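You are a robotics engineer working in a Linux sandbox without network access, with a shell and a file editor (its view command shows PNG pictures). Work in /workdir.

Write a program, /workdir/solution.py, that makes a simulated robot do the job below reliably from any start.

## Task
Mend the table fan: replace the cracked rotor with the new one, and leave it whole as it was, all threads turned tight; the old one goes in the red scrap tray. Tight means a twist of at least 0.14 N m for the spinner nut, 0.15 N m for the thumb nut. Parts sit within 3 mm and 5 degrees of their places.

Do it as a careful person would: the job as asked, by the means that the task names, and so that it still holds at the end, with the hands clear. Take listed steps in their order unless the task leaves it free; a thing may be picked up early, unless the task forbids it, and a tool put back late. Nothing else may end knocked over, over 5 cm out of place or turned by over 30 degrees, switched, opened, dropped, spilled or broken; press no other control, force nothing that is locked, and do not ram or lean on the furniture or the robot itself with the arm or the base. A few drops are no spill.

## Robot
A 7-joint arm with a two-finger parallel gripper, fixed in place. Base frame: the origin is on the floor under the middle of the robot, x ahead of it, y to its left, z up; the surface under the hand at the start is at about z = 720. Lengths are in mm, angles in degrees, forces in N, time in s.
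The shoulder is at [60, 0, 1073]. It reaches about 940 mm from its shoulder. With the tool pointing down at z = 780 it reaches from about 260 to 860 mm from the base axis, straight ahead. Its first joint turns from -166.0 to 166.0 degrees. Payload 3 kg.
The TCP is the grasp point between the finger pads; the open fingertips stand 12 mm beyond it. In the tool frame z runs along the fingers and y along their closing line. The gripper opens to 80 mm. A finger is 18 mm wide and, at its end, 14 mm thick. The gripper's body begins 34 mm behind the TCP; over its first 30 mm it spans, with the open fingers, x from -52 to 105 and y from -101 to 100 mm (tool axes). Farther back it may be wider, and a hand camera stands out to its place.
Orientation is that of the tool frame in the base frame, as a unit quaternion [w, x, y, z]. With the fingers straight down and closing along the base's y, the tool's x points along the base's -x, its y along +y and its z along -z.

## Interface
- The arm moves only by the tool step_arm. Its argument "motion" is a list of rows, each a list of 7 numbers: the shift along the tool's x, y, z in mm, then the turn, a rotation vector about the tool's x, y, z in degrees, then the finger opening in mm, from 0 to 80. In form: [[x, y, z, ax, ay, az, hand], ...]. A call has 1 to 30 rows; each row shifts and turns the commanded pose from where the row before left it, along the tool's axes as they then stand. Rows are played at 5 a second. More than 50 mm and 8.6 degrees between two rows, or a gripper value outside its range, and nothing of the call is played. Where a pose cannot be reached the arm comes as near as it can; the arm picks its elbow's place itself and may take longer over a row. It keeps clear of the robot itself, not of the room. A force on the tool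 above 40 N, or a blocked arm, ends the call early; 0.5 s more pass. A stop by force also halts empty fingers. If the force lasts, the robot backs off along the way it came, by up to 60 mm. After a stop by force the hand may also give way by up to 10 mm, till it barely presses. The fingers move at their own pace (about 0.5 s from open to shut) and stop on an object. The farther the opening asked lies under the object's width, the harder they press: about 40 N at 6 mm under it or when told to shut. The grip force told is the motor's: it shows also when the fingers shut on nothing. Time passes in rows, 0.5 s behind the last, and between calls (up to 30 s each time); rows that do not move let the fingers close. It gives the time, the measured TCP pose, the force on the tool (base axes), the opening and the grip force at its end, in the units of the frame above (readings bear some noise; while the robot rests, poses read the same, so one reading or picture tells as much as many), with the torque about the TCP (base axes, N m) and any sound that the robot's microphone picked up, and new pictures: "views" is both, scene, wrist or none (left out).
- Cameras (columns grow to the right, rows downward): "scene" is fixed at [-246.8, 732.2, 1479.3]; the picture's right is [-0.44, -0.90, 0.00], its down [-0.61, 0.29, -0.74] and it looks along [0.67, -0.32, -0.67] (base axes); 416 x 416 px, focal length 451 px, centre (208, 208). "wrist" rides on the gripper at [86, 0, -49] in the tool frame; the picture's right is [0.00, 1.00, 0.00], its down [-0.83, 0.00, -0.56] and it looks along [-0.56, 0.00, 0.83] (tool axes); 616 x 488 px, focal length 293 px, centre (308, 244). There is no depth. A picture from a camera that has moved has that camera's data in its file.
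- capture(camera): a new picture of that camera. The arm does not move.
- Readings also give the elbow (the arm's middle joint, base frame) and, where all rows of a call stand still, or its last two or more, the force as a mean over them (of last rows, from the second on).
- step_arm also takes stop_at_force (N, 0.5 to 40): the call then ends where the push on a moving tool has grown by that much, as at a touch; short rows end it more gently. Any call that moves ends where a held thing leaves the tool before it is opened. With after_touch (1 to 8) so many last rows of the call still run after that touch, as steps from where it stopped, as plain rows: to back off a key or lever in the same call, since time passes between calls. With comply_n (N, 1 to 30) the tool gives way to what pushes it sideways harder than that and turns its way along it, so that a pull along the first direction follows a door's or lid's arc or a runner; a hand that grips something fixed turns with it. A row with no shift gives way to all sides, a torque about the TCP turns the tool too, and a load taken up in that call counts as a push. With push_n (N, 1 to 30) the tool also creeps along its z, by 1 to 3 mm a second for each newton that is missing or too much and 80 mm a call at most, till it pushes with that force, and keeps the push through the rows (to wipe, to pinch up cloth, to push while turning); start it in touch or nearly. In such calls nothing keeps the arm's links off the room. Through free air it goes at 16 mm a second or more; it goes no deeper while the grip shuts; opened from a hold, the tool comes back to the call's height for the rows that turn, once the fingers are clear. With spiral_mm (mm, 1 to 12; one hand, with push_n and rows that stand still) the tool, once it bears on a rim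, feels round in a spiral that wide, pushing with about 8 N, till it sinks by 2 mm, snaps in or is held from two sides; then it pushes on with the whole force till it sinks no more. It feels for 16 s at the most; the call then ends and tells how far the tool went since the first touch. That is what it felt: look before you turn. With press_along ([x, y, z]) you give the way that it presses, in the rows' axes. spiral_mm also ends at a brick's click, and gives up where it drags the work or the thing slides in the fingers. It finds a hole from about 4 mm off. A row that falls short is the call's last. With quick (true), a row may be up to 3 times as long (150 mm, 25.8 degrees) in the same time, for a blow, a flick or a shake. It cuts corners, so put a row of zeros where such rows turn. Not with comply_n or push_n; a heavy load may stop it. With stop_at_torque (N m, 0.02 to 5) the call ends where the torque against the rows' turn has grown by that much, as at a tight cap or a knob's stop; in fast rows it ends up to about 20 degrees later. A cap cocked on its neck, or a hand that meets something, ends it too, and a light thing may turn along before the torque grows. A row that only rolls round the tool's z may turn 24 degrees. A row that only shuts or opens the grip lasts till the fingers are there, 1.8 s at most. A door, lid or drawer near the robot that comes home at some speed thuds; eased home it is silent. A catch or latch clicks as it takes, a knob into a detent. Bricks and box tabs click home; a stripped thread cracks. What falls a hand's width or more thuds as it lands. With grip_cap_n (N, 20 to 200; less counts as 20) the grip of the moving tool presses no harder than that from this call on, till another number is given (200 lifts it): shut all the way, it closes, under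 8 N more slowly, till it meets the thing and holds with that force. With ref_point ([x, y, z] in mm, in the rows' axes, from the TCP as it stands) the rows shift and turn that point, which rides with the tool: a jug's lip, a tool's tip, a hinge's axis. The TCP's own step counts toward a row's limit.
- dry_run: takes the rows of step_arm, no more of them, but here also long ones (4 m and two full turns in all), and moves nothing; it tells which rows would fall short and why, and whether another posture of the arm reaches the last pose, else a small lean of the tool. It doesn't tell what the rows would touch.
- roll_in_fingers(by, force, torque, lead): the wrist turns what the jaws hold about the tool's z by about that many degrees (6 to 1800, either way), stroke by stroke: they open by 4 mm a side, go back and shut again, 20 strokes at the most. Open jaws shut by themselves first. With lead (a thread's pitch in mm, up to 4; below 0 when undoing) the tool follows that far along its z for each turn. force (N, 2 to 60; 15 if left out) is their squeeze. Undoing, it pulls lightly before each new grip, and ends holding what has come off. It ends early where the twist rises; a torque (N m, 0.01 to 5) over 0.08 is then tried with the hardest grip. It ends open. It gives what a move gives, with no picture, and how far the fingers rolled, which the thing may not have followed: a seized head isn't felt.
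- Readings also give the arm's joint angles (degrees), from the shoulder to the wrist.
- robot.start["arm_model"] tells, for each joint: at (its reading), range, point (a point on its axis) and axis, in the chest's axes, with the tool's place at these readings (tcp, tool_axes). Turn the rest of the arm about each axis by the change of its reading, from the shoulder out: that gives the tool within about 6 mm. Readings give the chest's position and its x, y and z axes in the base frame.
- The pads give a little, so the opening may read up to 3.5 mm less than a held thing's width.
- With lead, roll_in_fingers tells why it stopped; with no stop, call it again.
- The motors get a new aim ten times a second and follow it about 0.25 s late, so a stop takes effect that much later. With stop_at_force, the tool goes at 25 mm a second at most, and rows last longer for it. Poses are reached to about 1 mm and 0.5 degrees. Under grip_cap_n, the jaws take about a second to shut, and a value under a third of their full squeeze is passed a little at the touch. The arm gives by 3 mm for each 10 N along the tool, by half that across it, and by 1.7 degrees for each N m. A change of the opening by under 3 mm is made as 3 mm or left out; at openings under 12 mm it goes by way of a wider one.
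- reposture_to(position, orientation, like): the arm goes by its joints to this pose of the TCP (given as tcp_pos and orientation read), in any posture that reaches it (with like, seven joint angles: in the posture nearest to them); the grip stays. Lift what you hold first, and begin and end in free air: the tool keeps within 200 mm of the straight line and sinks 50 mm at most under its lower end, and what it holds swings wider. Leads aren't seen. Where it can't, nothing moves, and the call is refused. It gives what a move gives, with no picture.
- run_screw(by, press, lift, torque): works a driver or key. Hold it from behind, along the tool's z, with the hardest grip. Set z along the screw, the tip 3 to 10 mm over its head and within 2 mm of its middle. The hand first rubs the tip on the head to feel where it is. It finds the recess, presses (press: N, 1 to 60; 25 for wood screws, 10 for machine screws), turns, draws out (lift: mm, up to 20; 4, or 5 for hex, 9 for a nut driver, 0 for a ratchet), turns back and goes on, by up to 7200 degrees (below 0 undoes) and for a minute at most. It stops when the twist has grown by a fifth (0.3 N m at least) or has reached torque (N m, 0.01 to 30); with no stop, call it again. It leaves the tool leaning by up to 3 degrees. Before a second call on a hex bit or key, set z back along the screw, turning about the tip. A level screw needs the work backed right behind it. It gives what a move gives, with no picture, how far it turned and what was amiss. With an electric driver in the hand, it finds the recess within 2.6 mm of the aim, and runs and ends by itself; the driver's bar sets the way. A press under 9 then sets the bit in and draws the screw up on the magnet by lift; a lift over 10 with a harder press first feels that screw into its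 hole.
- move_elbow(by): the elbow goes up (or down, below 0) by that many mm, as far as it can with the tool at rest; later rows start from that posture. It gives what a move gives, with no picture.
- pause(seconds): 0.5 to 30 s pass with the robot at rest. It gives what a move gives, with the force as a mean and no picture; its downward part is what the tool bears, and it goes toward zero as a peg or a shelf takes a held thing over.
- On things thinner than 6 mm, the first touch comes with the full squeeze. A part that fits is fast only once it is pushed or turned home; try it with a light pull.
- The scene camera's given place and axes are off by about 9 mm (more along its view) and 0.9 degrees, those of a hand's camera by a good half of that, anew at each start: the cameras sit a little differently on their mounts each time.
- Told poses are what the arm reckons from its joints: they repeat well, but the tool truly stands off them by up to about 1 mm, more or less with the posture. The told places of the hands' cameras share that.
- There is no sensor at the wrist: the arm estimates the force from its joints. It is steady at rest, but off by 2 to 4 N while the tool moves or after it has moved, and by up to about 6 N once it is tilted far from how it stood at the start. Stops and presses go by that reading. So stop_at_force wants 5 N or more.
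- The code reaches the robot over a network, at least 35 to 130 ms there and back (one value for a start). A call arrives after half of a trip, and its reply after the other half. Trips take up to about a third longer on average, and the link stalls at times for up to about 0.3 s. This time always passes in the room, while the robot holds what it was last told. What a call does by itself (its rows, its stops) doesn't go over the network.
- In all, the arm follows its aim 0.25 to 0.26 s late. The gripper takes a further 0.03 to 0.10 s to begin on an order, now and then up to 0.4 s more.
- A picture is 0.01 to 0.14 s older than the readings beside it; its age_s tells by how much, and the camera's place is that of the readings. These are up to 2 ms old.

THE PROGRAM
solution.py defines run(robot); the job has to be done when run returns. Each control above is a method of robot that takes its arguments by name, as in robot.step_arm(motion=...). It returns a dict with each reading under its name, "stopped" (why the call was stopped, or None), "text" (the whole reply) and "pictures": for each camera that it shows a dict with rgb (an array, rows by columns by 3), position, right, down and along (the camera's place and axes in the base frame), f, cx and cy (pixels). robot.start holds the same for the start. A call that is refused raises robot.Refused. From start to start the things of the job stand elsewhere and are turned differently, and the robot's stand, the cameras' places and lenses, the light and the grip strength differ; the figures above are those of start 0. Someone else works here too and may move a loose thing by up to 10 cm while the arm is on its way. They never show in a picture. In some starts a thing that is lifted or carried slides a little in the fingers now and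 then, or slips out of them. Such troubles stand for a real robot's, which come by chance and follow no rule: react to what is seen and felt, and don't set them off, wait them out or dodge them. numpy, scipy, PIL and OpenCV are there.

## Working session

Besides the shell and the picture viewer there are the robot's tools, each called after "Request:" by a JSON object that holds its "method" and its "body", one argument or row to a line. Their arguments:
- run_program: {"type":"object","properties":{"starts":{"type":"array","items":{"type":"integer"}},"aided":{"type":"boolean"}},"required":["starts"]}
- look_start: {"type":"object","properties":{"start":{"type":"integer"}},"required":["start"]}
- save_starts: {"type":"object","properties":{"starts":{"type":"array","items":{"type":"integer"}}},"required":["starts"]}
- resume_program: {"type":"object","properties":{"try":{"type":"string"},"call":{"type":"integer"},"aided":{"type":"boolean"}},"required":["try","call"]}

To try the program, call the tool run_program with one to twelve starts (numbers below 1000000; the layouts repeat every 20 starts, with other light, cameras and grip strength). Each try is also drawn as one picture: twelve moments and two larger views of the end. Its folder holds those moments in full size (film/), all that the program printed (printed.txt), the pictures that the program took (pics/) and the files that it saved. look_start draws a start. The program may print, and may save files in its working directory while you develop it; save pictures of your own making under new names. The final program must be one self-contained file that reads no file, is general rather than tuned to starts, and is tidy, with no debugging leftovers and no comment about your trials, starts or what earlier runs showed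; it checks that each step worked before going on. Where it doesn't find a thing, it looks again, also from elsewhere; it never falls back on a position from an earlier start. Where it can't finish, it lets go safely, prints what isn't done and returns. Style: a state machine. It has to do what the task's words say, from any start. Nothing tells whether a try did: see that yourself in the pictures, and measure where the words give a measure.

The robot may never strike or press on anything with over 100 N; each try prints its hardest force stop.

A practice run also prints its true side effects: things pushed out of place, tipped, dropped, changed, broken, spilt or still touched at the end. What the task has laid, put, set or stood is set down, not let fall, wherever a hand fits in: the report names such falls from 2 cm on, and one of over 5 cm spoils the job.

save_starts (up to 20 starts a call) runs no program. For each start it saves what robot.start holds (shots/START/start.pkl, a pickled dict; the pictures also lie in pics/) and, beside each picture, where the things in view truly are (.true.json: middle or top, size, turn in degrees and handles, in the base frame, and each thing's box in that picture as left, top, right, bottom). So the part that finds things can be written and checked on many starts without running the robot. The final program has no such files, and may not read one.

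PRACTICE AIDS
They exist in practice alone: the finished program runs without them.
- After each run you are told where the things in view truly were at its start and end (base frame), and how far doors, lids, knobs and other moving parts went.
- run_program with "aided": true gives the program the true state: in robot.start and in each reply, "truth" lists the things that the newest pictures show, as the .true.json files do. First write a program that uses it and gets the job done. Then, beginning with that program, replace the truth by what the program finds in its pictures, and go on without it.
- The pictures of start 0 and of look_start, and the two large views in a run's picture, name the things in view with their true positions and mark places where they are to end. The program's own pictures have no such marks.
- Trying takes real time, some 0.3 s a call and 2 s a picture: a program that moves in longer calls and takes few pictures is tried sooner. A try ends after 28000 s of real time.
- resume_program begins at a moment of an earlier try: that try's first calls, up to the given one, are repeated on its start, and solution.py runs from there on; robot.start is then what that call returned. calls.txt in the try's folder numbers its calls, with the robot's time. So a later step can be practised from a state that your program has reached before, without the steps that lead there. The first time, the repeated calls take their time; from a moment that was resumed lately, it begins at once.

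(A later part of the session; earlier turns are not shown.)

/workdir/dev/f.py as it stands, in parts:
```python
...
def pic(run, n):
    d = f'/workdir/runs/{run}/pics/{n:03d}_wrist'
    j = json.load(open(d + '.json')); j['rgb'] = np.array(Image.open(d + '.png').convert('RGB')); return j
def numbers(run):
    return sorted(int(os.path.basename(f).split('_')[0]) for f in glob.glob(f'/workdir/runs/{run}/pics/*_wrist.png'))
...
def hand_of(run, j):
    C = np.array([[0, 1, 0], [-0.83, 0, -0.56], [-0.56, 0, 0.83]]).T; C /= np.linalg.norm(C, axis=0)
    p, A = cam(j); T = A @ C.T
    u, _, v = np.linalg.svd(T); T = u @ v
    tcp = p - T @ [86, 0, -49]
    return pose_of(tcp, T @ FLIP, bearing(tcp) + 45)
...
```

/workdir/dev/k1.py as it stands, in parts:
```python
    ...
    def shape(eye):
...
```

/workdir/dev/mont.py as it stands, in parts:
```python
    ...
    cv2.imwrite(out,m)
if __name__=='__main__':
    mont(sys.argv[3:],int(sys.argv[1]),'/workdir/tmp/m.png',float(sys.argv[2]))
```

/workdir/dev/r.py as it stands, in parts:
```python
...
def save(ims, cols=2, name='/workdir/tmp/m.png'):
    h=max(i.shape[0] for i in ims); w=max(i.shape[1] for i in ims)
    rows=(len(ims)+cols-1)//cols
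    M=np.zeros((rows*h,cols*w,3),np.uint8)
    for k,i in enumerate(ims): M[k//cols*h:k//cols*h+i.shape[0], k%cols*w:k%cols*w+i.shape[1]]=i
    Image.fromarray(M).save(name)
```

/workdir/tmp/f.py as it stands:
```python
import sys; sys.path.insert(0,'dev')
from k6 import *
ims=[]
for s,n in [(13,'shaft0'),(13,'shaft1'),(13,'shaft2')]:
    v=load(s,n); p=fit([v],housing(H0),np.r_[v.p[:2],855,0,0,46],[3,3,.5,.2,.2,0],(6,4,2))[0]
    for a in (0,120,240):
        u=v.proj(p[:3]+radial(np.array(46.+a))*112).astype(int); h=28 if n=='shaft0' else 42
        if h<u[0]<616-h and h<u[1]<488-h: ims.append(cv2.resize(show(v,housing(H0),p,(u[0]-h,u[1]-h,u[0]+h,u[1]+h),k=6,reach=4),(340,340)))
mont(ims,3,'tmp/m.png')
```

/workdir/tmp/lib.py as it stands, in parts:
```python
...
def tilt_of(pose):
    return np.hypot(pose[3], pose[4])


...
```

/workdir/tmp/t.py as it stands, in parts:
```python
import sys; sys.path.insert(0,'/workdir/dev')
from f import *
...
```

Request:
{"method": "run_program", "body": {
  "starts": [400,401,402,403,404,405,406,407,408,409,410,411]
}}

```text
start 400: the program ran to its end; ended at 1277 s after 641 calls; force stops 1, the hardest at 40 N; side effects: none; picture: runs/021_start400/film.png
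truly, at the start (base frame, mm): new rotor middle [298.0, 677.0, 739.0], turned -166.0 degrees; front grille middle [493.0, 450.0, 875.0], turned -45.0 degrees; spinner nut middle [484.0, 442.0, 856.0], turned -45.0 degrees; thumb nut middle [565.0, 523.0, 867.0], turned -45.0 degrees; thumb nut middle [374.0, 471.0, 867.0], turned -45.0 degrees; thumb nut middle [514.0, 332.0, 867.0], turned -45.0 degrees; cracked rotor middle [489.0, 443.0, 827.0], turned -45.0 degrees; fan scrap top [699.0, 227.0, 724.0], turned -81.0 degrees
truly, at the end (base frame, mm): new rotor middle [485.0, 435.0, 827.0], turned -120.0 degrees; front grille middle [490.0, 448.0, 875.0], turned -45.0 degrees; spinner nut middle [482.0, 439.0, 856.0], turned -176.0 degrees; thumb nut middle [562.0, 520.0, 867.0], turned -103.0 degrees; thumb nut middle [372.0, 468.0, 867.0], turned -155.0 degrees; thumb nut middle [512.0, 329.0, 867.0], turned -111.0 degrees; cracked rotor middle [702.0, 224.0, 743.0], turned -117.0 degrees; fan scrap top [699.0, 227.0, 724.0], turned -81.0 degrees; teal table fan middle [491.0, 448.0, 794.0], turned -45.0 degrees; leaflet middle [774.0, 590.0, 853.0], turned -46.0 degrees; red scrap tray middle [699.0, 227.0, 737.0], turned -81.0 degrees
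A spinner nut is in its seat, turned tight with 0.42 N m.
A thumb nut is in its seat, turned tight with 0.47 N m.
A thumb nut is in its seat, turned tight with 0.33 N m.
A thumb nut is in its seat, turned tight with 0.31 N m.
The fan has its new rotor and is closed tight; the cracked rotor lies in the tray.

start 401: the program ran to its end; ended at 1328 s after 657 calls; force stops 0; side effects: none; picture: runs/021_start401/film.png
truly, at the start (base frame, mm): new rotor middle [32.0, 552.0, 739.0], turned 84.0 degrees; front grille middle [351.0, 379.0, 875.0], turned -45.0 degrees; spinner nut middle [343.0, 371.0, 856.0], turned -45.0 degrees; thumb nut middle [424.0, 452.0, 867.0], turned -45.0 degrees; thumb nut middle [233.0, 401.0, 867.0], turned -45.0 degrees; thumb nut middle [372.0, 261.0, 867.0], turned -45.0 degrees; cracked rotor middle [347.0, 373.0, 827.0], turned -45.0 degrees; fan scrap top [594.0, 158.0, 724.0], turned -40.0 degrees; teal table fan middle [351.0, 380.0, 794.0], turned -45.0 degrees; leaflet middle [503.0, 585.0, 853.0], turned -50.0 degrees
truly, at the end (base frame, mm): new rotor middle [336.0, 374.0, 827.0], turned 76.0 degrees; front grille middle [347.0, 380.0, 875.0], turned -46.0 degrees; spinner nut middle [339.0, 371.0, 856.0], turned 147.0 degrees; thumb nut middle [421.0, 450.0, 867.0], turned -146.0 degrees; thumb nut middle [230.0, 403.0, 867.0], turned -91.0 degrees; thumb nut middle [366.0, 260.0, 867.0], turned -86.0 degrees; cracked rotor middle [595.0, 155.0, 743.0], turned -127.0 degrees; fan scrap top [594.0, 158.0, 724.0], turned -40.0 degrees; teal table fan middle [348.0, 379.0, 794.0], turned -46.0 degrees; leaflet middle [503.0, 585.0, 853.0], turned -50.0 degrees; red scrap tray middle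 [594.0, 158.0, 737.0], turned -40.0 degrees
Setback: the grille met something on its way down.
Setback: the new rotor is not seen where it was.
A spinner nut is in its seat, turned tight with 0.58 N m.
A thumb nut is in its seat, turned tight with 0.30 N m.
A thumb nut is in its seat, turned tight with 0.44 N m.
A thumb nut is in its seat, turned tight with 0.33 N m.
The fan has its new rotor and is closed tight; the cracked rotor lies in the tray.

start 402: the program ran to its end; ended at 1237 s after 602 calls; force stops 0; side effects: none; picture: runs/021_start402/film.png
truly, at the start (base frame, mm): new rotor middle [247.0, 701.0, 739.0], turned -89.0 degrees; front grille middle [528.0, 485.0, 875.0], turned -45.0 degrees; spinner nut middle [520.0, 477.0, 856.0], turned -45.0 degrees; thumb nut middle [600.0, 558.0, 867.0], turned -45.0 degrees; thumb nut middle [410.0, 507.0, 867.0], turned -45.0 degrees; thumb nut middle [549.0, 367.0, 867.0], turned -45.0 degrees; cracked rotor middle [524.0, 479.0, 827.0], turned -45.0 degrees; fan scrap top [725.0, 246.0, 724.0], turned -53.0 degrees; teal table fan middle [528.0, 486.0, 794.0], turned -45.0 degrees
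truly, at the end (base frame, mm): new rotor middle [523.0, 480.0, 827.0], turned -43.0 degrees; front grille middle [526.0, 487.0, 875.0], turned -44.0 degrees; spinner nut middle [518.0, 478.0, 856.0], turned 169.0 degrees; thumb nut middle [599.0, 559.0, 867.0], turned -100.0 degrees; thumb nut middle [408.0, 507.0, 867.0], turned -66.0 degrees; thumb nut middle [548.0, 368.0, 867.0], turned -125.0 degrees; cracked rotor middle [728.0, 243.0, 743.0], turned -118.0 degrees; fan scrap top [725.0, 246.0, 724.0], turned -53.0 degrees; teal table fan middle [527.0, 487.0, 794.0], turned -45.0 degrees; leaflet middle [751.0, 685.0, 853.0], turned -46.0 degrees; red scrap tray middle [725.0, 246.0, 737.0], turned -53.0 degrees
Setback: the part has slipped out of the fingers.
A spinner nut is in its seat, turned tight with 0.37 N m.
A thumb nut is in its seat, turned tight with 0.42 N m.
A thumb nut is in its seat, turned tight with 0.36 N m.
A thumb nut is in its seat, turned tight with 0.41 N m.
The fan has its new rotor and is closed tight; the cracked rotor lies in the tray.

start 403: the program ran to its end; ended at 1160 s after 593 calls; force stops 0; side effects: fan nut2 on the floor; picture: runs/021_start403/film.png
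truly, at the start (base frame, mm): new rotor middle [328.0, 637.0, 739.0], turned 143.0 degrees; front grille middle [493.0, 450.0, 875.0], turned -45.0 degrees; spinner nut middle [484.0, 442.0, 856.0], turned -45.0 degrees; thumb nut middle [565.0, 523.0, 867.0], turned -45.0 degrees; thumb nut middle [374.0, 471.0, 867.0], turned -45.0 degrees; thumb nut middle [514.0, 332.0, 867.0], turned -45.0 degrees; cracked rotor middle [489.0, 443.0, 827.0], turned -45.0 degrees; fan scrap top [696.0, 252.0, 724.0], turned -16.0 degrees
truly, at the end (base frame, mm): new rotor middle [328.0, 637.0, 739.0], turned 143.0 degrees; front grille middle [490.0, 452.0, 875.0], turned -45.0 degrees; spinner nut middle [482.0, 444.0, 856.0], turned -45.0 degrees; thumb nut middle [562.0, 525.0, 867.0], turned -45.0 degrees; thumb nut middle [512.0, 334.0, 867.0], turned -45.0 degrees; cracked rotor middle [487.0, 445.0, 827.0], turned -45.0 degrees; fan scrap top [696.0, 252.0, 724.0], turned -16.0 degrees; red scrap tray middle [696.0, 252.0, 737.0], turned -16.0 degrees
Setback: the part has slipped out of the fingers.
Setback: the thumb nut is not in sight.
Setback: the thumb nut is not in sight.
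Setback: the thumb nut is not in sight.
Setback: the thumb nut is not in sight.
Setback: the thumb nut is not in sight.
Setback: the thumb nut is not in sight.
Stopped, because the thumb nut is not in sight. Not done:
- the thumb nut is still to go to the table
- the thumb nut is still to go to the table
- the thumb nut is still to go to the table
- the grille is still to go to the table
- the spinner nut is still to go to the table
- the cracked rotor is still to go to the tray
- the new rotor is still to go to the fan
- the spinner nut is still to go to the fan
- the grille is still to go to the fan
- the thumb nut is still to go to the fan
- the thumb nut is still to go to the fan
- the thumb nut is still to go to the fan

start 404: the program ran to its end; ended at 1620 s after 839 calls; force stops 0; side effects: fan nut1 on the floor; picture: runs/021_start404/film.png
truly, at the start (base frame, mm): new rotor middle [268.0, 703.0, 739.0], turned -10.0 degrees; front grille middle [457.0, 485.0, 875.0], turned -45.0 degrees; spinner nut middle [449.0, 477.0, 856.0], turned -45.0 degrees; thumb nut middle [530.0, 558.0, 867.0], turned -45.0 degrees; thumb nut middle [339.0, 507.0, 867.0], turned -45.0 degrees; thumb nut middle [479.0, 367.0, 867.0], turned -45.0 degrees; cracked rotor middle [453.0, 479.0, 827.0], turned -45.0 degrees; fan scrap top [714.0, 284.0, 724.0], turned -31.0 degrees; teal table fan middle [458.0, 486.0, 794.0], turned -45.0 degrees
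truly, at the end (base frame, mm): new rotor middle [446.0, 479.0, 827.0], turned 41.0 degrees; front grille middle [455.0, 483.0, 875.0], turned -45.0 degrees; spinner nut middle [447.0, 474.0, 856.0], turned 164.0 degrees; thumb nut middle [337.0, 503.0, 867.0], turned -155.0 degrees; thumb nut middle [477.0, 365.0, 867.0], turned -133.0 degrees; cracked rotor middle [719.0, 279.0, 743.0], turned -120.0 degrees; fan scrap top [714.0, 284.0, 724.0], turned -31.0 degrees; red scrap tray middle [714.0, 284.0, 737.0], turned -31.0 degrees; teal table fan middle [456.0, 483.0, 794.0], turned -45.0 degrees
Setback: the part has slipped out of the fingers.
A spinner nut is in its seat, turned tight with 0.26 N m.
A thumb nut is in its seat, turned tight with 0.38 N m.
A thumb nut is in its seat, turned tight with 0.37 N m.
Setback: the thumb nut is not seen where it was.
Setback: the thumb nut is not seen where it was.
Setback: the thumb nut is not seen where it was.
Setback: the thumb nut is not seen where it was.
Setback: the thumb nut is not seen where it was.
Setback: the hand has no room to lean.
Setback: the thumb nut is not seen where it was.
Stopped, because the thumb nut is not seen where it was. Not done:
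- the thumb nut is still to go to the fan

start 405: the program ran to its end; ended at 1232 s after 564 calls; force stops 0; side effects: none; picture: runs/021_start405/film.png
truly, at the start (base frame, mm): new rotor middle [227.0, 594.0, 739.0], turned 32.0 degrees; front grille middle [422.0, 450.0, 875.0], turned -45.0 degrees; spinner nut middle [414.0, 442.0, 856.0], turned -45.0 degrees; thumb nut middle [494.0, 523.0, 867.0], turned -45.0 degrees; thumb nut middle [304.0, 471.0, 867.0], turned -45.0 degrees; thumb nut middle [443.0, 332.0, 867.0], turned -45.0 degrees; cracked rotor middle [418.0, 443.0, 827.0], turned -45.0 degrees; fan scrap top [705.0, 272.0, 724.0], turned -22.0 degrees; teal table fan middle [422.0, 450.0, 794.0], turned -45.0 degrees
truly, at the end (base frame, mm): new rotor middle [408.0, 442.0, 827.0], turned 132.0 degrees; front grille middle [420.0, 452.0, 875.0], turned -45.0 degrees; spinner nut middle [412.0, 443.0, 856.0], turned 177.0 degrees; thumb nut middle [493.0, 524.0, 867.0], turned -97.0 degrees; thumb nut middle [302.0, 473.0, 867.0], turned -68.0 degrees; thumb nut middle [442.0, 333.0, 867.0], turned -84.0 degrees; cracked rotor middle [706.0, 268.0, 743.0], turned -121.0 degrees; fan scrap top [705.0, 272.0, 724.0], turned -22.0 degrees; teal table fan middle [421.0, 452.0, 794.0], turned -45.0 degrees; leaflet middle [588.0, 698.0, 853.0], turned -41.0 degrees
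Setback: the spinner nut is not seen where it was.
A spinner nut is in its seat, turned tight with 0.46 N m.
A thumb nut is in its seat, turned tight with 0.42 N m.
A thumb nut is in its seat, turned tight with 0.31 N m.
A thumb nut is in its seat, turned tight with 0.38 N m.
The fan has its new rotor and is closed tight; the cracked rotor lies in the tray.

start 406: the program ran to its end; ended at 1334 s after 668 calls; force stops 0; side effects: none; picture: runs/021_start406/film.png
truly, at the start (base frame, mm): new rotor middle [377.0, 619.0, 739.0], turned 19.0 degrees; front grille middle [493.0, 379.0, 875.0], turned -45.0 degrees; spinner nut middle [484.0, 371.0, 856.0], turned -45.0 degrees; thumb nut middle [565.0, 452.0, 867.0], turned -45.0 degrees; thumb nut middle [374.0, 401.0, 867.0], turned -45.0 degrees; thumb nut middle [514.0, 261.0, 867.0], turned -45.0 degrees; cracked rotor middle [489.0, 373.0, 827.0], turned -45.0 degrees; fan scrap top [727.0, 155.0, 724.0], turned -75.0 degrees
truly, at the end (base frame, mm): new rotor middle [477.0, 372.0, 827.0], turned 76.0 degrees; front grille middle [489.0, 378.0, 875.0], turned -45.0 degrees; spinner nut middle [480.0, 369.0, 856.0], turned 165.0 degrees; thumb nut middle [561.0, 449.0, 867.0], turned -107.0 degrees; thumb nut middle [370.0, 399.0, 867.0], turned -83.0 degrees; thumb nut middle [509.0, 259.0, 867.0], turned -153.0 degrees; cracked rotor middle [730.0, 148.0, 743.0], turned -118.0 degrees; fan scrap top [727.0, 155.0, 724.0], turned -75.0 degrees; teal table fan middle [488.0, 378.0, 794.0], turned -45.0 degrees; leaflet middle [709.0, 621.0, 853.0], turned -46.0 degrees; red scrap tray middle [727.0, 155.0, 737.0], turned -75.0 degrees
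A spinner nut is in its seat, turned tight with 0.30 N m.
A thumb nut is in its seat, turned tight with 0.35 N m.
A thumb nut is in its seat, turned tight with 0.32 N m.
A thumb nut is in its seat, turned tight with 0.39 N m.
The fan has its new rotor and is closed tight; the cracked rotor lies in the tray.

start 407: the program ran to its end; ended at 1367 s after 689 calls; force stops 0; side effects: none; picture: runs/021_start407/film.png
truly, at the start (base frame, mm): new rotor middle [56.0, 686.0, 739.0], turned -171.0 degrees; front grille middle [316.0, 415.0, 875.0], turned -45.0 degrees; spinner nut middle [308.0, 407.0, 856.0], turned -45.0 degrees; thumb nut middle [388.0, 487.0, 867.0], turned -45.0 degrees; thumb nut middle [197.0, 436.0, 867.0], turned -45.0 degrees; thumb nut middle [337.0, 296.0, 867.0], turned -45.0 degrees; cracked rotor middle [312.0, 408.0, 827.0], turned -45.0 degrees; fan scrap top [494.0, 199.0, 724.0], turned -28.0 degrees; teal table fan middle [316.0, 415.0, 794.0], turned -45.0 degrees
truly, at the end (base frame, mm): new rotor middle [310.0, 401.0, 827.0], turned -114.0 degrees; front grille middle [315.0, 413.0, 875.0], turned -48.0 degrees; spinner nut middle [307.0, 404.0, 856.0], turned 149.0 degrees; thumb nut middle [391.0, 481.0, 867.0], turned -99.0 degrees; thumb nut middle [198.0, 438.0, 867.0], turned -117.0 degrees; thumb nut middle [331.0, 293.0, 867.0], turned -68.0 degrees; cracked rotor middle [497.0, 198.0, 743.0], turned -124.0 degrees; fan scrap top [494.0, 199.0, 724.0], turned -28.0 degrees; teal table fan middle [315.0, 412.0, 794.0], turned -48.0 degrees; leaflet middle [554.0, 614.0, 853.0], turned -45.0 degrees; red scrap tray middle [494.0, 199.0, 737.0], turned -28.0 degrees
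A spinner nut is in its seat, turned tight with 0.45 N m.
A thumb nut is in its seat, turned tight with 0.26 N m.
A thumb nut is in its seat, turned tight with 0.26 N m.
A thumb nut is in its seat, turned tight with 0.40 N m.
The fan has its new rotor and is closed tight; the cracked rotor lies in the tray.

start 408: the program ran to its end; ended at 715 s after 353 calls; force stops 0; side effects: none; picture: runs/021_start408/film.png
truly, at the start (base frame, mm): new rotor middle [245.0, 678.0, 739.0], turned -51.0 degrees; front grille middle [457.0, 485.0, 875.0], turned -45.0 degrees; spinner nut middle [449.0, 477.0, 856.0], turned -45.0 degrees; thumb nut middle [530.0, 558.0, 867.0], turned -45.0 degrees; thumb nut middle [339.0, 507.0, 867.0], turned -45.0 degrees; thumb nut middle [479.0, 367.0, 867.0], turned -45.0 degrees; cracked rotor middle [453.0, 479.0, 827.0], turned -45.0 degrees; fan scrap top [621.0, 274.0, 724.0], turned -52.0 degrees; teal table fan middle [458.0, 486.0, 794.0], turned -45.0 degrees; red scrap tray middle [621.0, 274.0, 737.0], turned -52.0 degrees
truly, at the end (base frame, mm): new rotor middle [326.0, 638.0, 739.0], turned -51.0 degrees; front grille middle [740.0, 47.0, 740.0], turned -46.0 degrees; spinner nut middle [101.0, 750.0, 729.0], turned -179.0 degrees; thumb nut middle [81.0, 670.0, 728.0], turned -87.0 degrees; thumb nut middle [210.0, 525.0, 728.0], turned 87.0 degrees; thumb nut middle [796.0, 200.0, 728.0], turned -97.0 degrees; cracked rotor middle [624.0, 271.0, 743.0], turned -117.0 degrees; fan scrap top [621.0, 274.0, 724.0], turned -52.0 degrees; teal table fan middle [454.0, 486.0, 794.0], turned -42.0 degrees; leaflet middle [635.0, 669.0, 853.0], turned -46.0 degrees
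Setback: the tray is not seen where it was.
Setback: the new rotor is not seen where it was.
Setback: the fingers met something beside the new rotor.
Setback: the fingers met something beside the new rotor.
Setback: the fingers met something beside the new rotor.
Setback: the fingers met something beside the new rotor.
Setback: the fingers met something beside the new rotor.
Setback: the fingers met something beside the new rotor.
Stopped, because the fingers met something beside the new rotor. Not done:
- the new rotor is still to go to the fan
- the spinner nut is still to go to the fan
- the grille is still to go to the fan
- the thumb nut is still to go to the fan
- the thumb nut is still to go to the fan
- the thumb nut is still to go to the fan

start 409: the program ran to its end; ended at 1031 s after 369 calls; force stops 0; side effects: none; picture: runs/021_start409/film.png
truly, at the start (base frame, mm): new rotor middle [129.0, 598.0, 739.0], turned 58.0 degrees; front grille middle [422.0, 379.0, 875.0], turned -45.0 degrees; spinner nut middle [414.0, 371.0, 856.0], turned -45.0 degrees; thumb nut middle [494.0, 452.0, 867.0], turned -45.0 degrees; thumb nut middle [304.0, 401.0, 867.0], turned -45.0 degrees; thumb nut middle [443.0, 261.0, 867.0], turned -45.0 degrees; cracked rotor middle [418.0, 373.0, 827.0], turned -45.0 degrees; fan scrap top [747.0, 235.0, 724.0], turned -27.0 degrees; teal table fan middle [422.0, 380.0, 794.0], turned -45.0 degrees; red scrap tray middle [747.0, 235.0, 737.0], turned -27.0 degrees
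truly, at the end (base frame, mm): new rotor middle [129.0, 598.0, 739.0], turned 58.0 degrees; front grille middle [591.0, 298.0, 742.0], turned -153.0 degrees; spinner nut middle [413.0, 369.0, 856.0], turned -44.0 degrees; thumb nut middle [285.0, 577.0, 728.0], turned -137.0 degrees; thumb nut middle [165.0, 441.0, 728.0], turned 130.0 degrees; thumb nut middle [481.0, 126.0, 728.0], turned -119.0 degrees; cracked rotor middle [417.0, 371.0, 827.0], turned -45.0 degrees; fan scrap top [751.0, 234.0, 724.0], turned -27.0 degrees; teal table fan middle [421.0, 378.0, 794.0], turned -44.0 degrees; red scrap tray middle [751.0, 234.0, 737.0], turned -27.0 degrees; leaflet middle [528.0, 657.0, 853.0], turned -44.0 degrees
Setback: the part has slipped out of the fingers.
Setback: the grille is not seen where it was.
Setback: the grille is not seen where it was.
Setback: the grille is not seen where it was.
Setback: the grille is not seen where it was.
Setback: the grille is not seen where it was.
Setback: the grille is not seen where it was.
Stopped, because the grille is not seen where it was. Not done:
- the grille is still to go to the table
- the spinner nut is still to go to the table
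- the cracked rotor is still to go to the tray
- the new rotor is still to go to the fan
- the spinner nut is still to go to the fan
- the grille is still to go to the fan
- the thumb nut is still to go to the fan
- the thumb nut is still to go to the fan
- the thumb nut is still to go to the fan

start 410: the program ran to its end; ended at 1202 s after 565 calls; force stops 0; side effects: none; picture: runs/021_start410/film.png
truly, at the start (base frame, mm): new rotor middle [142.0, 575.0, 739.0], turned 137.0 degrees; front grille middle [386.0, 415.0, 875.0], turned -45.0 degrees; spinner nut middle [378.0, 407.0, 856.0], turned -45.0 degrees; thumb nut middle [459.0, 487.0, 867.0], turned -45.0 degrees; thumb nut middle [268.0, 436.0, 867.0], turned -45.0 degrees; thumb nut middle [408.0, 296.0, 867.0], turned -45.0 degrees; cracked rotor middle [383.0, 408.0, 827.0], turned -45.0 degrees; fan scrap top [658.0, 204.0, 724.0], turned -47.0 degrees
truly, at the end (base frame, mm): new rotor middle [375.0, 400.0, 827.0], turned -171.0 degrees; front grille middle [385.0, 412.0, 875.0], turned -45.0 degrees; spinner nut middle [377.0, 404.0, 856.0], turned 154.0 degrees; thumb nut middle [457.0, 485.0, 867.0], turned -97.0 degrees; thumb nut middle [266.0, 433.0, 867.0], turned -112.0 degrees; thumb nut middle [407.0, 294.0, 867.0], turned -79.0 degrees; cracked rotor middle [661.0, 200.0, 743.0], turned -125.0 degrees; fan scrap top [658.0, 204.0, 724.0], turned -47.0 degrees; teal table fan middle [385.0, 413.0, 794.0], turned -45.0 degrees; leaflet middle [558.0, 714.0, 853.0], turned -46.0 degrees
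A spinner nut is in its seat, turned tight with 0.41 N m.
A thumb nut is in its seat, turned tight with 0.33 N m.
A thumb nut is in its seat, turned tight with 0.44 N m.
A thumb nut is in its seat, turned tight with 0.30 N m.
The fan has its new rotor and is closed tight; the cracked rotor lies in the tray.

start 411: the program ran to its end; ended at 1296 s after 602 calls; force stops 0; side effects: none; picture: runs/021_start411/film.png
truly, at the start (base frame, mm): new rotor middle [121.0, 519.0, 739.0], turned 172.0 degrees; front grille middle [351.0, 379.0, 875.0], turned -45.0 degrees; spinner nut middle [343.0, 371.0, 856.0], turned -45.0 degrees; thumb nut middle [424.0, 452.0, 867.0], turned -45.0 degrees; thumb nut middle [233.0, 401.0, 867.0], turned -45.0 degrees; thumb nut middle [372.0, 261.0, 867.0], turned -45.0 degrees; cracked rotor middle [347.0, 373.0, 827.0], turned -45.0 degrees; fan scrap top [620.0, 232.0, 724.0], turned -53.0 degrees
truly, at the end (base frame, mm): new rotor middle [344.0, 368.0, 827.0], turned -96.0 degrees; front grille middle [349.0, 379.0, 875.0], turned -44.0 degrees; spinner nut middle [340.0, 370.0, 856.0], turned 152.0 degrees; thumb nut middle [420.0, 452.0, 867.0], turned -95.0 degrees; thumb nut middle [230.0, 399.0, 867.0], turned -60.0 degrees; thumb nut middle [371.0, 261.0, 867.0], turned -111.0 degrees; cracked rotor middle [622.0, 228.0, 743.0], turned -121.0 degrees; fan scrap top [620.0, 232.0, 724.0], turned -53.0 degrees; teal table fan middle [349.0, 379.0, 794.0], turned -44.0 degrees; leaflet middle [494.0, 636.0, 853.0], turned -38.0 degrees; red scrap tray middle [620.0, 232.0, 737.0], turned -53.0 degrees
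Setback: the new rotor is not seen where it was.
A spinner nut is in its seat, turned tight with 0.41 N m.
A thumb nut is in its seat, turned tight with 0.41 N m.
A thumb nut is in its seat, turned tight with 0.35 N m.
A thumb nut is in its seat, turned tight with 0.36 N m.
The fan has its new rotor and is closed tight; the cracked rotor lies in the tray.
```

```bash
cd /workdir; cat dev/f.py; ls runs/021_start403 runs/021_start403/pics | head -30; head -30 runs/021_start403/calls.txt | cut -c1-250
```

```text
"""Views from a clean-build run (pictures + json only)."""
import sys, glob, json, os
sys.path.insert(0, '/workdir/tmp')
from lib import *
from PIL import Image
np.set_printoptions(suppress=True, precision=2, linewidth=200)
def pic(run, n):
    d = f'/workdir/runs/{run}/pics/{n:03d}_wrist'
    j = json.load(open(d + '.json')); j['rgb'] = np.array(Image.open(d + '.png').convert('RGB')); return j
def numbers(run):
    return sorted(int(os.path.basename(f).split('_')[0]) for f in glob.glob(f'/workdir/runs/{run}/pics/*_wrist.png'))
def cam(j): return np.array(j['position']), np.array([j['right'], j['down'], j['along']]).T
def hand_of(run, j):
    C = np.array([[0, 1, 0], [-0.83, 0, -0.56], [-0.56, 0, 0.83]]).T; C /= np.linalg.norm(C, axis=0)
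    p, A = cam(j); T = A @ C.T
    u, _, v = np.linalg.svd(T); T = u @ v
    tcp = p - T @ [86, 0, -49]
    return pose_of(tcp, T @ FLIP, bearing(tcp) + 45)
def view(run, n, opening, mount=ORIGIN):
    j = pic(run, n); return View(j, hand_of(run, j), opening, mount)
def calib(run):
    ns = numbers(run); views = []; grilles = []; mount = ORIGIN; fan = None
    for n in ns[1:9]:
        v = view(run, n, 80, mount)
        if v.hand[2] > 1100 and fan is not None: break
        near = fan if fan is not None else SHOULDER + 580 * radial(bearing(v.hand))[:2]
        seen = None
        for off in (0, 7, -7, 14, -14):
            f = find(v, GRILLE_LOOK, near, 855 + off, 280 if fan is None else 40, loose=8, studs=seated_nuts_outline)
            if f: seen = f[0]; break
        if seen is None: continue
        if v.hand[2] > 1100: fan = seen; continue
        seen[5] = nearest(seen[5], fan[5] if views else bearing(fan), 15 if len(views) > 1 else 120)
        views.append(v); mount, fan, err = calibrate(views, grilles + [seen])
        grilles = [fit(w, grille_outline, fan, (10, 10, 6, 2, 2, 2), reaches=(4, 2))[0] for w in views]
    return mount, fan, err
def overlay(v, outline, pose, scale=1.5):
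    e = Edges(v, outline, pose, 2); im = cv2.resize(v.image.clip(0, 255).astype(np.uint8), None, fx=scale, fy=scale)
    ok = (e.weight > 0.3) & (abs(e.misses(pose)) < 1.5)
    for p, o, w in zip(v.project(points_of(pose, e.points)), ok, e.weight):
        cv2.circle(im, tuple(int(x) for x in (p + 0.5) * scale), 3, (0, 255, 0) if o else (255, 0, 0) if w <= 0.3 else (255, 255, 0), -1)
    return im
runs/021_start403:
calls.txt
film
film.png
pics
printed.txt
solution.py

runs/021_start403/pics:
000_scene.json
000_scene.png
000_wrist.json
000_wrist.png
003_wrist.json
003_wrist.png
006_wrist.json
006_wrist.png
008_wrist.json
008_wrist.png
011_wrist.json
011_wrist.png
013_wrist.json
013_wrist.png
016_wrist.json
016_wrist.png
018_wrist.json
018_wrist.png
024_wrist.json
024_wrist.png
026_wrist.json
1 1.2 s step_arm
2 2.0 s step_arm
3 2.8 s step_arm
4 9.3 s step_arm
5 10.1 s step_arm
6 13.1 s step_arm
7 13.9 s step_arm
8 17.0 s step_arm
9 17.8 s step_arm
10 21.1 s step_arm
11 21.8 s step_arm
12 26.4 s step_arm
13 27.2 s step_arm
14 31.3 s step_arm
15 32.1 s step_arm
16 34.6 s step_arm
17 36.0 s step_arm
18 38.0 s step_arm
19 38.8 s step_arm
20 40.7 s step_arm
21 41.5 s step_arm
22 43.3 s step_arm
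23 44.1 s step_arm
24 52.4 s step_arm
25 53.2 s step_arm
26 55.8 s step_arm
27 56.8 s step_arm
28 59.4 s step_arm
29 60.4 s step_arm
30 61.6 s step_arm
```

View /workdir/runs/021_start408/film.png

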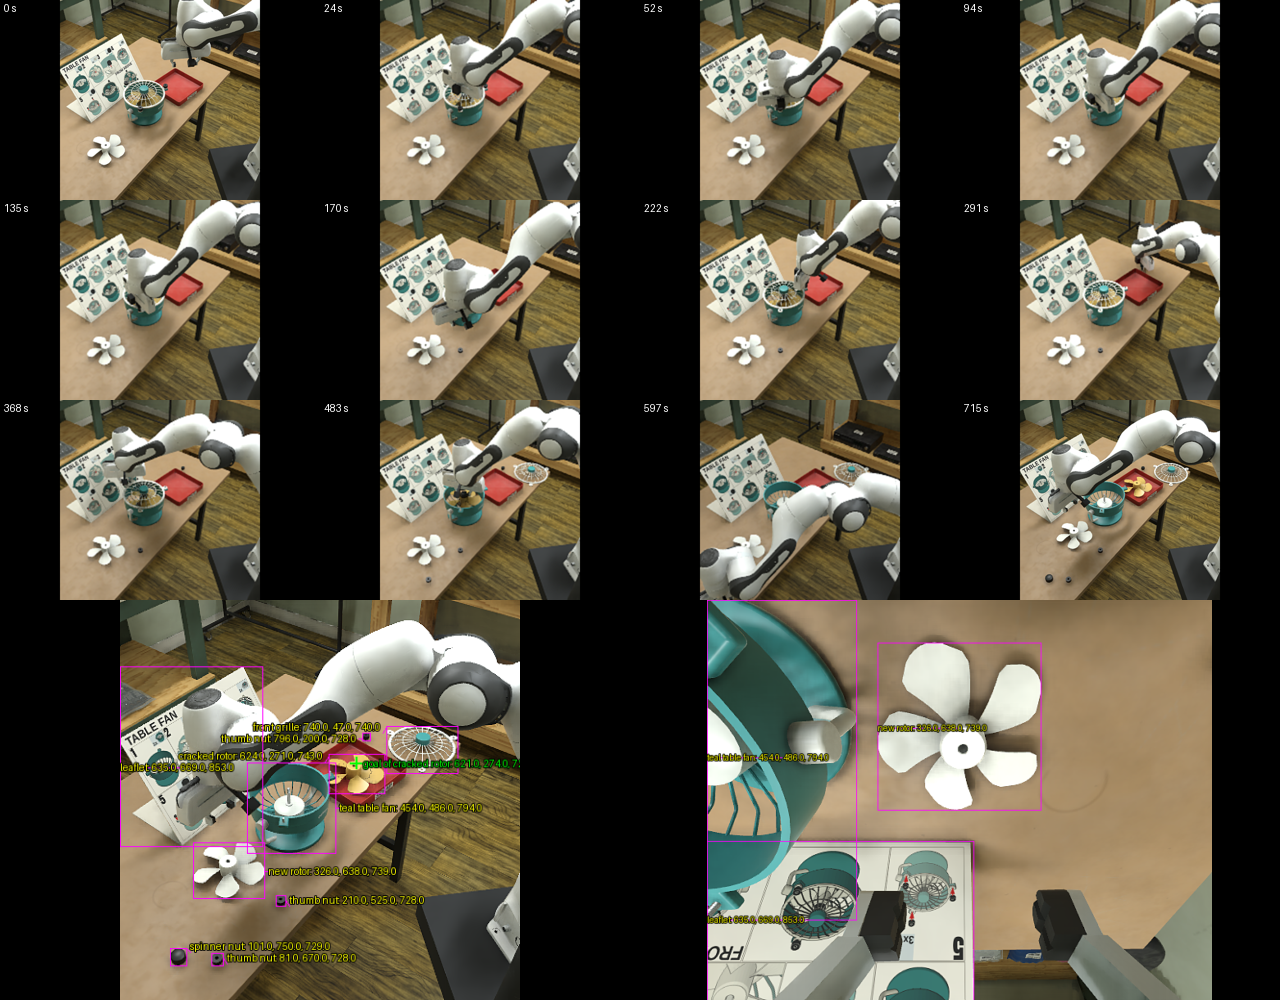

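View /workdir/runs/021_start409/film.png

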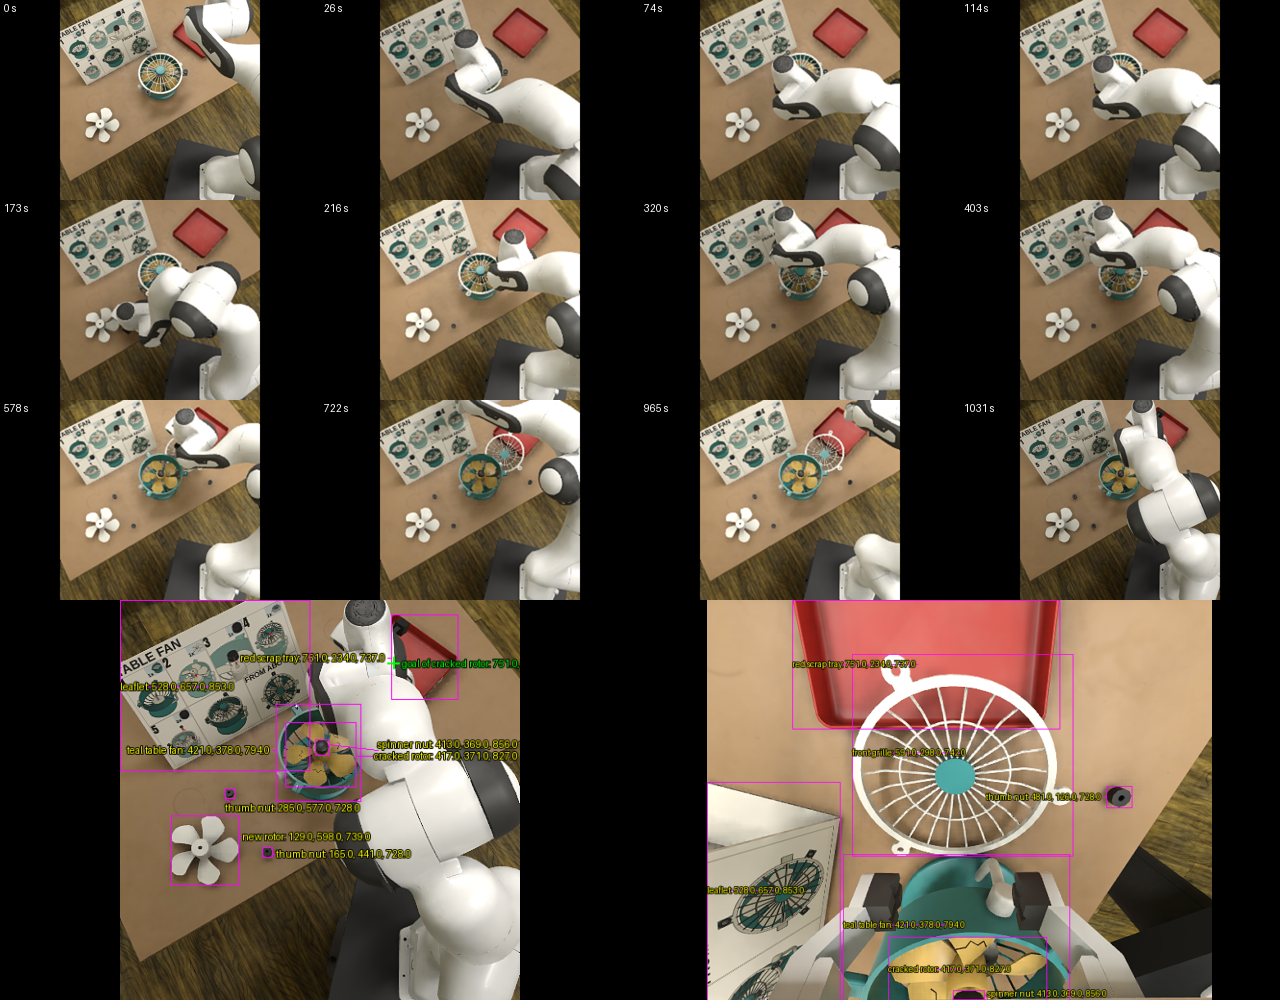

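View /workdir/runs/021_start404/film.png

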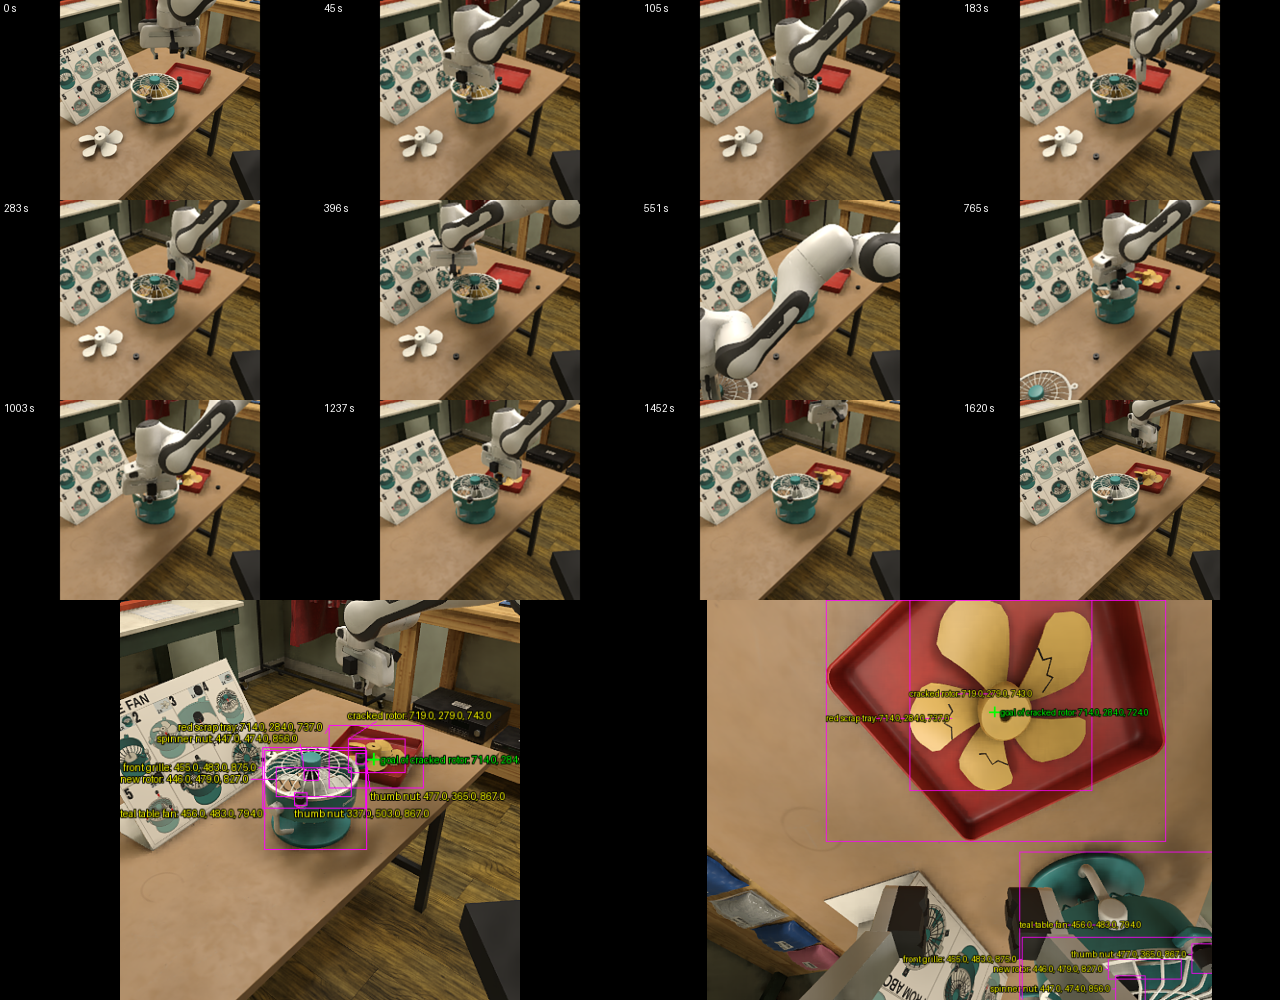

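View /workdir/runs/021_start403/film.png

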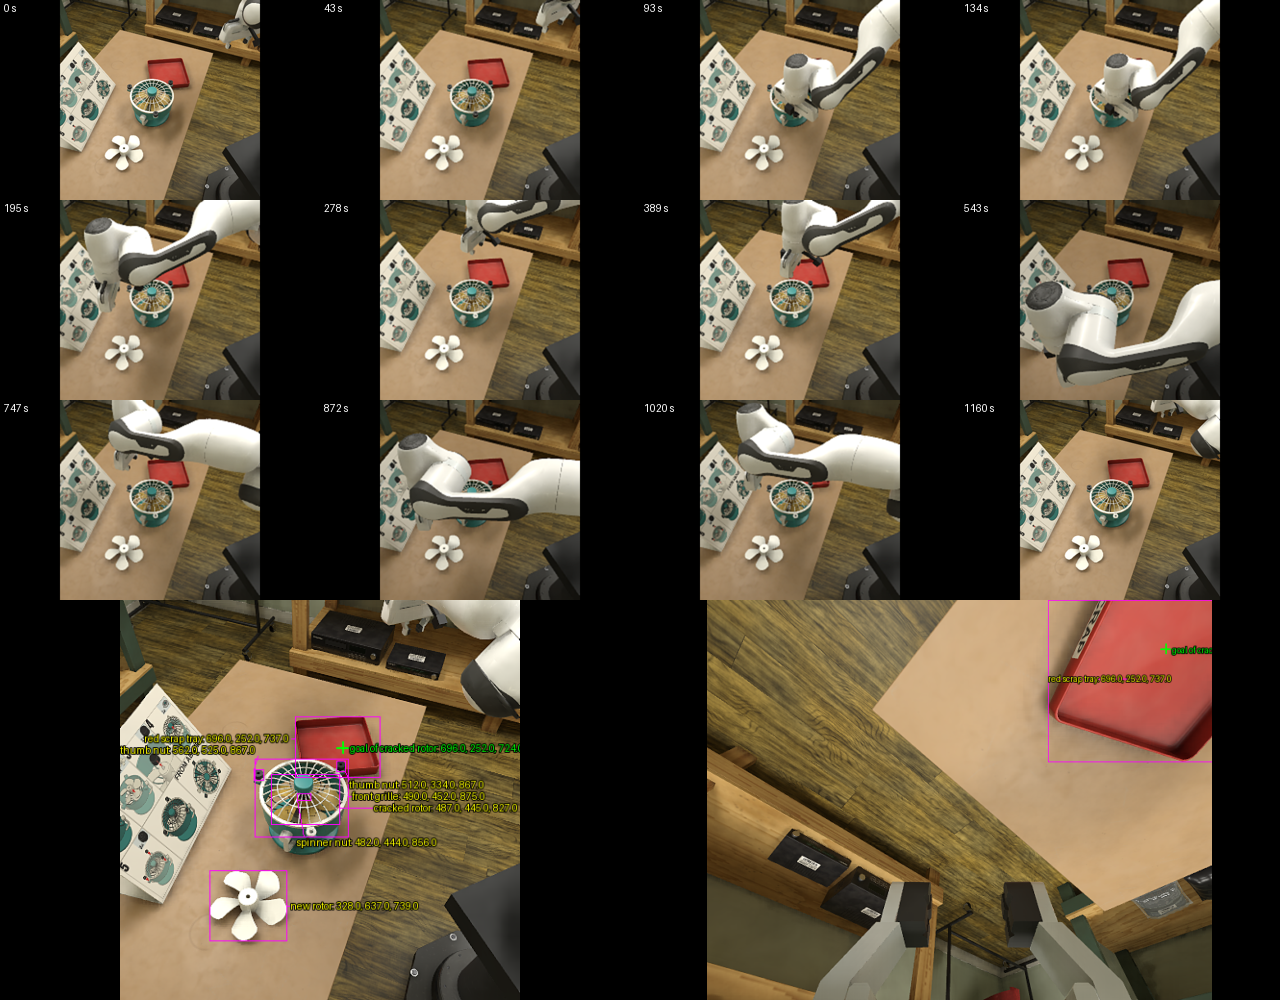

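```bash
cd /workdir; cat > dev/sheet.py <<'E'
import sys; sys.path.insert(0,'/workdir/dev')
from f import *
def times(run): return {int(l.split()[0]):float(l.split()[1]) for l in open(f'/workdir/runs/{run}/calls.txt')}
def sheet(run, ns, cols=5, scale=0.5):
    T=times(run); ims=[]
    for n in ns:
        j=pic(run,n); h=hand_of(run,j); im=cv2.resize(j['rgb'],None,fx=scale,fy=scale,interpolation=cv2.INTER_AREA)
        cv2.rectangle(im,(0,0),(im.shape[1],14),(0,0,0),-1)
        cv2.putText(im,f"#{n} {T.get(n,0):.0f}s {h[0]:.0f} {h[1]:.0f} {h[2]:.0f} y{h[5]:.0f}",(2,11),0,0.42,(255,255,0),1); ims.append(im)
    while len(ims)%cols: ims.append(ims[0]*0)
    Image.fromarray(np.vstack([np.hstack(ims[i:i+cols]) for i in range(0,len(ims),cols)])).save('/workdir/tmp/m.png')
def listing(run,a=0,b=9999):
    T=times(run)
    for n in numbers(run):
        if a<=n<=b: h=hand_of(run,pic(run,n)); print(f"#{n} {T.get(n,0):.0f}s ({h[0]:.0f} {h[1]:.0f} {h[2]:.0f} t{tilt_of(h):.0f} y{h[5]:.0f})",end='; ')
    print()
if __name__=='__main__':
    if sys.argv[2]=='l': listing(sys.argv[1],*map(int,sys.argv[3:]))
    else: sheet(sys.argv[1],list(map(int,sys.argv[2:])))
E
python3 dev/sheet.py 021_start404 l 60 240; echo; python3 dev/sheet.py 021_start404 l 640 900; echo;  python3 dev/sheet.py 021_start403 l 50 100
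```

```text
#62 162s (337 507 885 t0 y117); #65 165s (337 507 885 t0 y117); #69 172s (337 507 886 t0 y117); #73 175s (337 508 885 t0 y117); #76 180s (337 508 881 t0 y166); #78 184s (337 508 886 t0 y166); #82 189s (337 508 929 t0 y166); #85 200s (180 565 790 t0 y173); #89 212s (180 565 736 t0 y173); #92 222s (180 565 810 t1 y173); #95 232s (477 370 923 t0 y83); #102 260s (477 369 882 t0 y105); #107 279s (478 368 884 t0 y58); #110 283s (478 368 884 t0 y57); #114 287s (478 368 883 t0 y58); #117 293s (478 368 885 t0 y58); #120 298s (478 368 884 t1 y58); #124 302s (478 368 884 t0 y57); #126 306s (478 368 885 t0 y57); #130 313s (478 368 885 t0 y57); #132 315s (477 368 885 t0 y57); #135 326s (478 368 882 t0 y106); #138 337s (478 368 886 t0 y106); #141 347s (478 368 930 t0 y106); #144 357s (610 136 791 t0 y106); #148 376s (610 136 737 t0 y106); #151 387s (610 136 810 t0 y106); #154 397s (527 560 924 t0 y24); #161 412s (526 559 882 t0 y46); #164 415s (526 560 883 t0 y-2); #167 419s (526 560 884 t1 y-2); #170 422s (526 560 883 t0 y-2); #173 430s (526 559 884 t0 y-2); #176 433s (526 560 884 t0 y-2); #179 441s (526 559 885 t0 y-2); #182 449s (525 559 885 t0 y-2); #186 456s (527 560 885 t0 y-2); #189 459s (527 560 885 t0 y-2); #192 472s (527 560 882 t0 y46); #194 475s (527 560 886 t0 y46); #197 478s (527 560 931 t0 y46); #203 488s (513 179 1020 t0 y21); #205 495s (485 283 1020 t0 y34); #207 498s (478 497 1020 t0 y50); #209 499s (595 371 1020 t0 y35); #211 505s (536 434 1020 t0 y42); #215 520s (631 144 1020 t0 y14); #217 524s (633 287 1019 t0 y26); #219 526s (714 223 1020 t0 y19); #221 527s (748 55 1021 t0 y4); #223 534s (731 139 1019 t0 y12); #226 538s (489 429 1021 t0 y45); #228 540s (546 384 1019 t0 y39); #230 542s (631 236 1021 t0 y22); #232 546s (589 310 1020 t0 y30); #234 548s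 (581 448 1020 t0 y41); #236 551s (678 304 1021 t0 y26); #238 555s (629 376 1020 t0 y33); 

#641 1259s (476 366 882 t0 y105); #647 1265s (476 366 882 t1 y105); #653 1271s (476 366 882 t1 y106); #659 1278s (476 367 882 t0 y105); #665 1293s (475 367 882 t0 y105); #671 1302s (476 367 882 t0 y106); #677 1313s (476 367 882 t0 y105); #684 1324s (476 366 883 t0 y106); #690 1346s (476 367 882 t0 y105); #697 1357s (476 367 882 t0 y105); #705 1368s (476 366 882 t0 y105); #712 1389s (476 366 882 t0 y106); #716 1396s (758 148 786 t0 y-63); #720 1402s (757 149 785 t0 y117); #727 1415s (728 144 1019 t0 y12); #729 1417s (626 380 1019 t0 y34); #731 1419s (705 226 1020 t0 y20); #733 1426s (665 304 1019 t0 y26); #735 1428s (628 342 1020 t0 y31); #737 1432s (698 184 1021 t0 y16); #739 1435s (662 263 1019 t0 y23); #741 1439s (756 139 1020 t0 y12); #743 1442s (627 342 1020 t1 y31); #745 1445s (695 183 1021 t0 y16); #747 1449s (661 264 1020 t0 y24); #749 1451s (622 382 1019 t0 y34); #751 1453s (701 228 1020 t0 y20); #753 1459s (661 305 1020 t0 y26); #755 1461s (610 391 1019 t0 y36); #757 1466s (691 239 1021 t1 y21); #759 1469s (651 315 1020 t0 y28); #762 1473s (632 142 1020 t1 y15); #764 1477s (631 341 1019 t0 y31); #766 1484s (700 182 1019 t0 y16); #768 1486s (665 261 1020 t0 y23); #771 1495s (693 272 785 t0 y23); #775 1499s (692 273 786 t0 y113); #781 1521s (665 261 1020 t0 y23); #783 1523s (630 375 1019 t0 y33); #785 1530s (706 219 1020 t0 y19); #787 1533s (667 298 1020 t0 y26); #790 1535s (694 310 785 t0 y26); #794 1544s (695 310 785 t0 y116); #800 1554s (669 297 1020 t0 y26); #802 1558s (660 379 1020 t0 y33); #804 1562s (733 226 1020 t0 y18); #807 1565s (701 305 1019 t0 y25); #810 1571s (734 321 784 t0 y26); #814 1575s (735 321 785 t0 y115); #820 1582s (701 304 1020 t0 y25); #822 1585s (660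 380 1019 t0 y32); #824 1597s (733 225 1019 t0 y18); #826 1599s (701 305 1019 t0 y25); #828 1600s (593 469 1019 t0 y41); #830 1607s (688 331 1020 t0 y28); #832 1609s (645 403 1020 t0 y34); #834 1614s (719 264 1020 t0 y22); #836 1616s (711 228 1020 t0 y19); #838 1619s (748 59 1019 t0 y5); #840 0s (729 144 1021 t0 y12); #843 0s (660 380 1019 t0 y32); #845 0s (733 227 1020 t0 y19); #847 0s (701 306 1019 t0 y25); #850 0s (735 322 785 t0 y26); #854 0s (734 322 785 t0 y115); #860 0s (701 306 1020 t0 y25); #862 0s (687 333 1020 t1 y28); #864 0s (742 196 1021 t0 y16); #866 0s (718 267 1019 t0 y22); #869 0s (803 301 950 t0 y19); #872 0s (805 302 938 t0 y19); #879 0s (717 268 1021 t0 y22); #881 0s (659 380 1019 t0 y32); #883 0s (734 227 1019 t0 y19); #885 0s (700 306 1020 t0 y26); #888 0s (734 323 784 t0 y26); #893 0s (734 322 785 t0 y116); 

#51 144s (374 471 884 t0 y117); #54 154s (374 471 885 t0 y117); #58 159s (375 471 884 t0 y117); #61 162s (374 471 885 t0 y117); #65 166s (374 471 885 t1 y117); #69 173s (372 472 886 t0 y118); #73 177s (372 472 885 t1 y117); #76 180s (372 472 881 t0 y166); #78 186s (373 472 886 t0 y166); #82 192s (372 472 929 t0 y166); #90 208s (207 501 1020 t0 y74); #92 213s (204 571 1020 t0 y76); #94 215s (347 572 1021 t0 y63); #96 217s (344 426 1019 t1 y56); #99 221s (200 697 1018 t0 y79); 
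```

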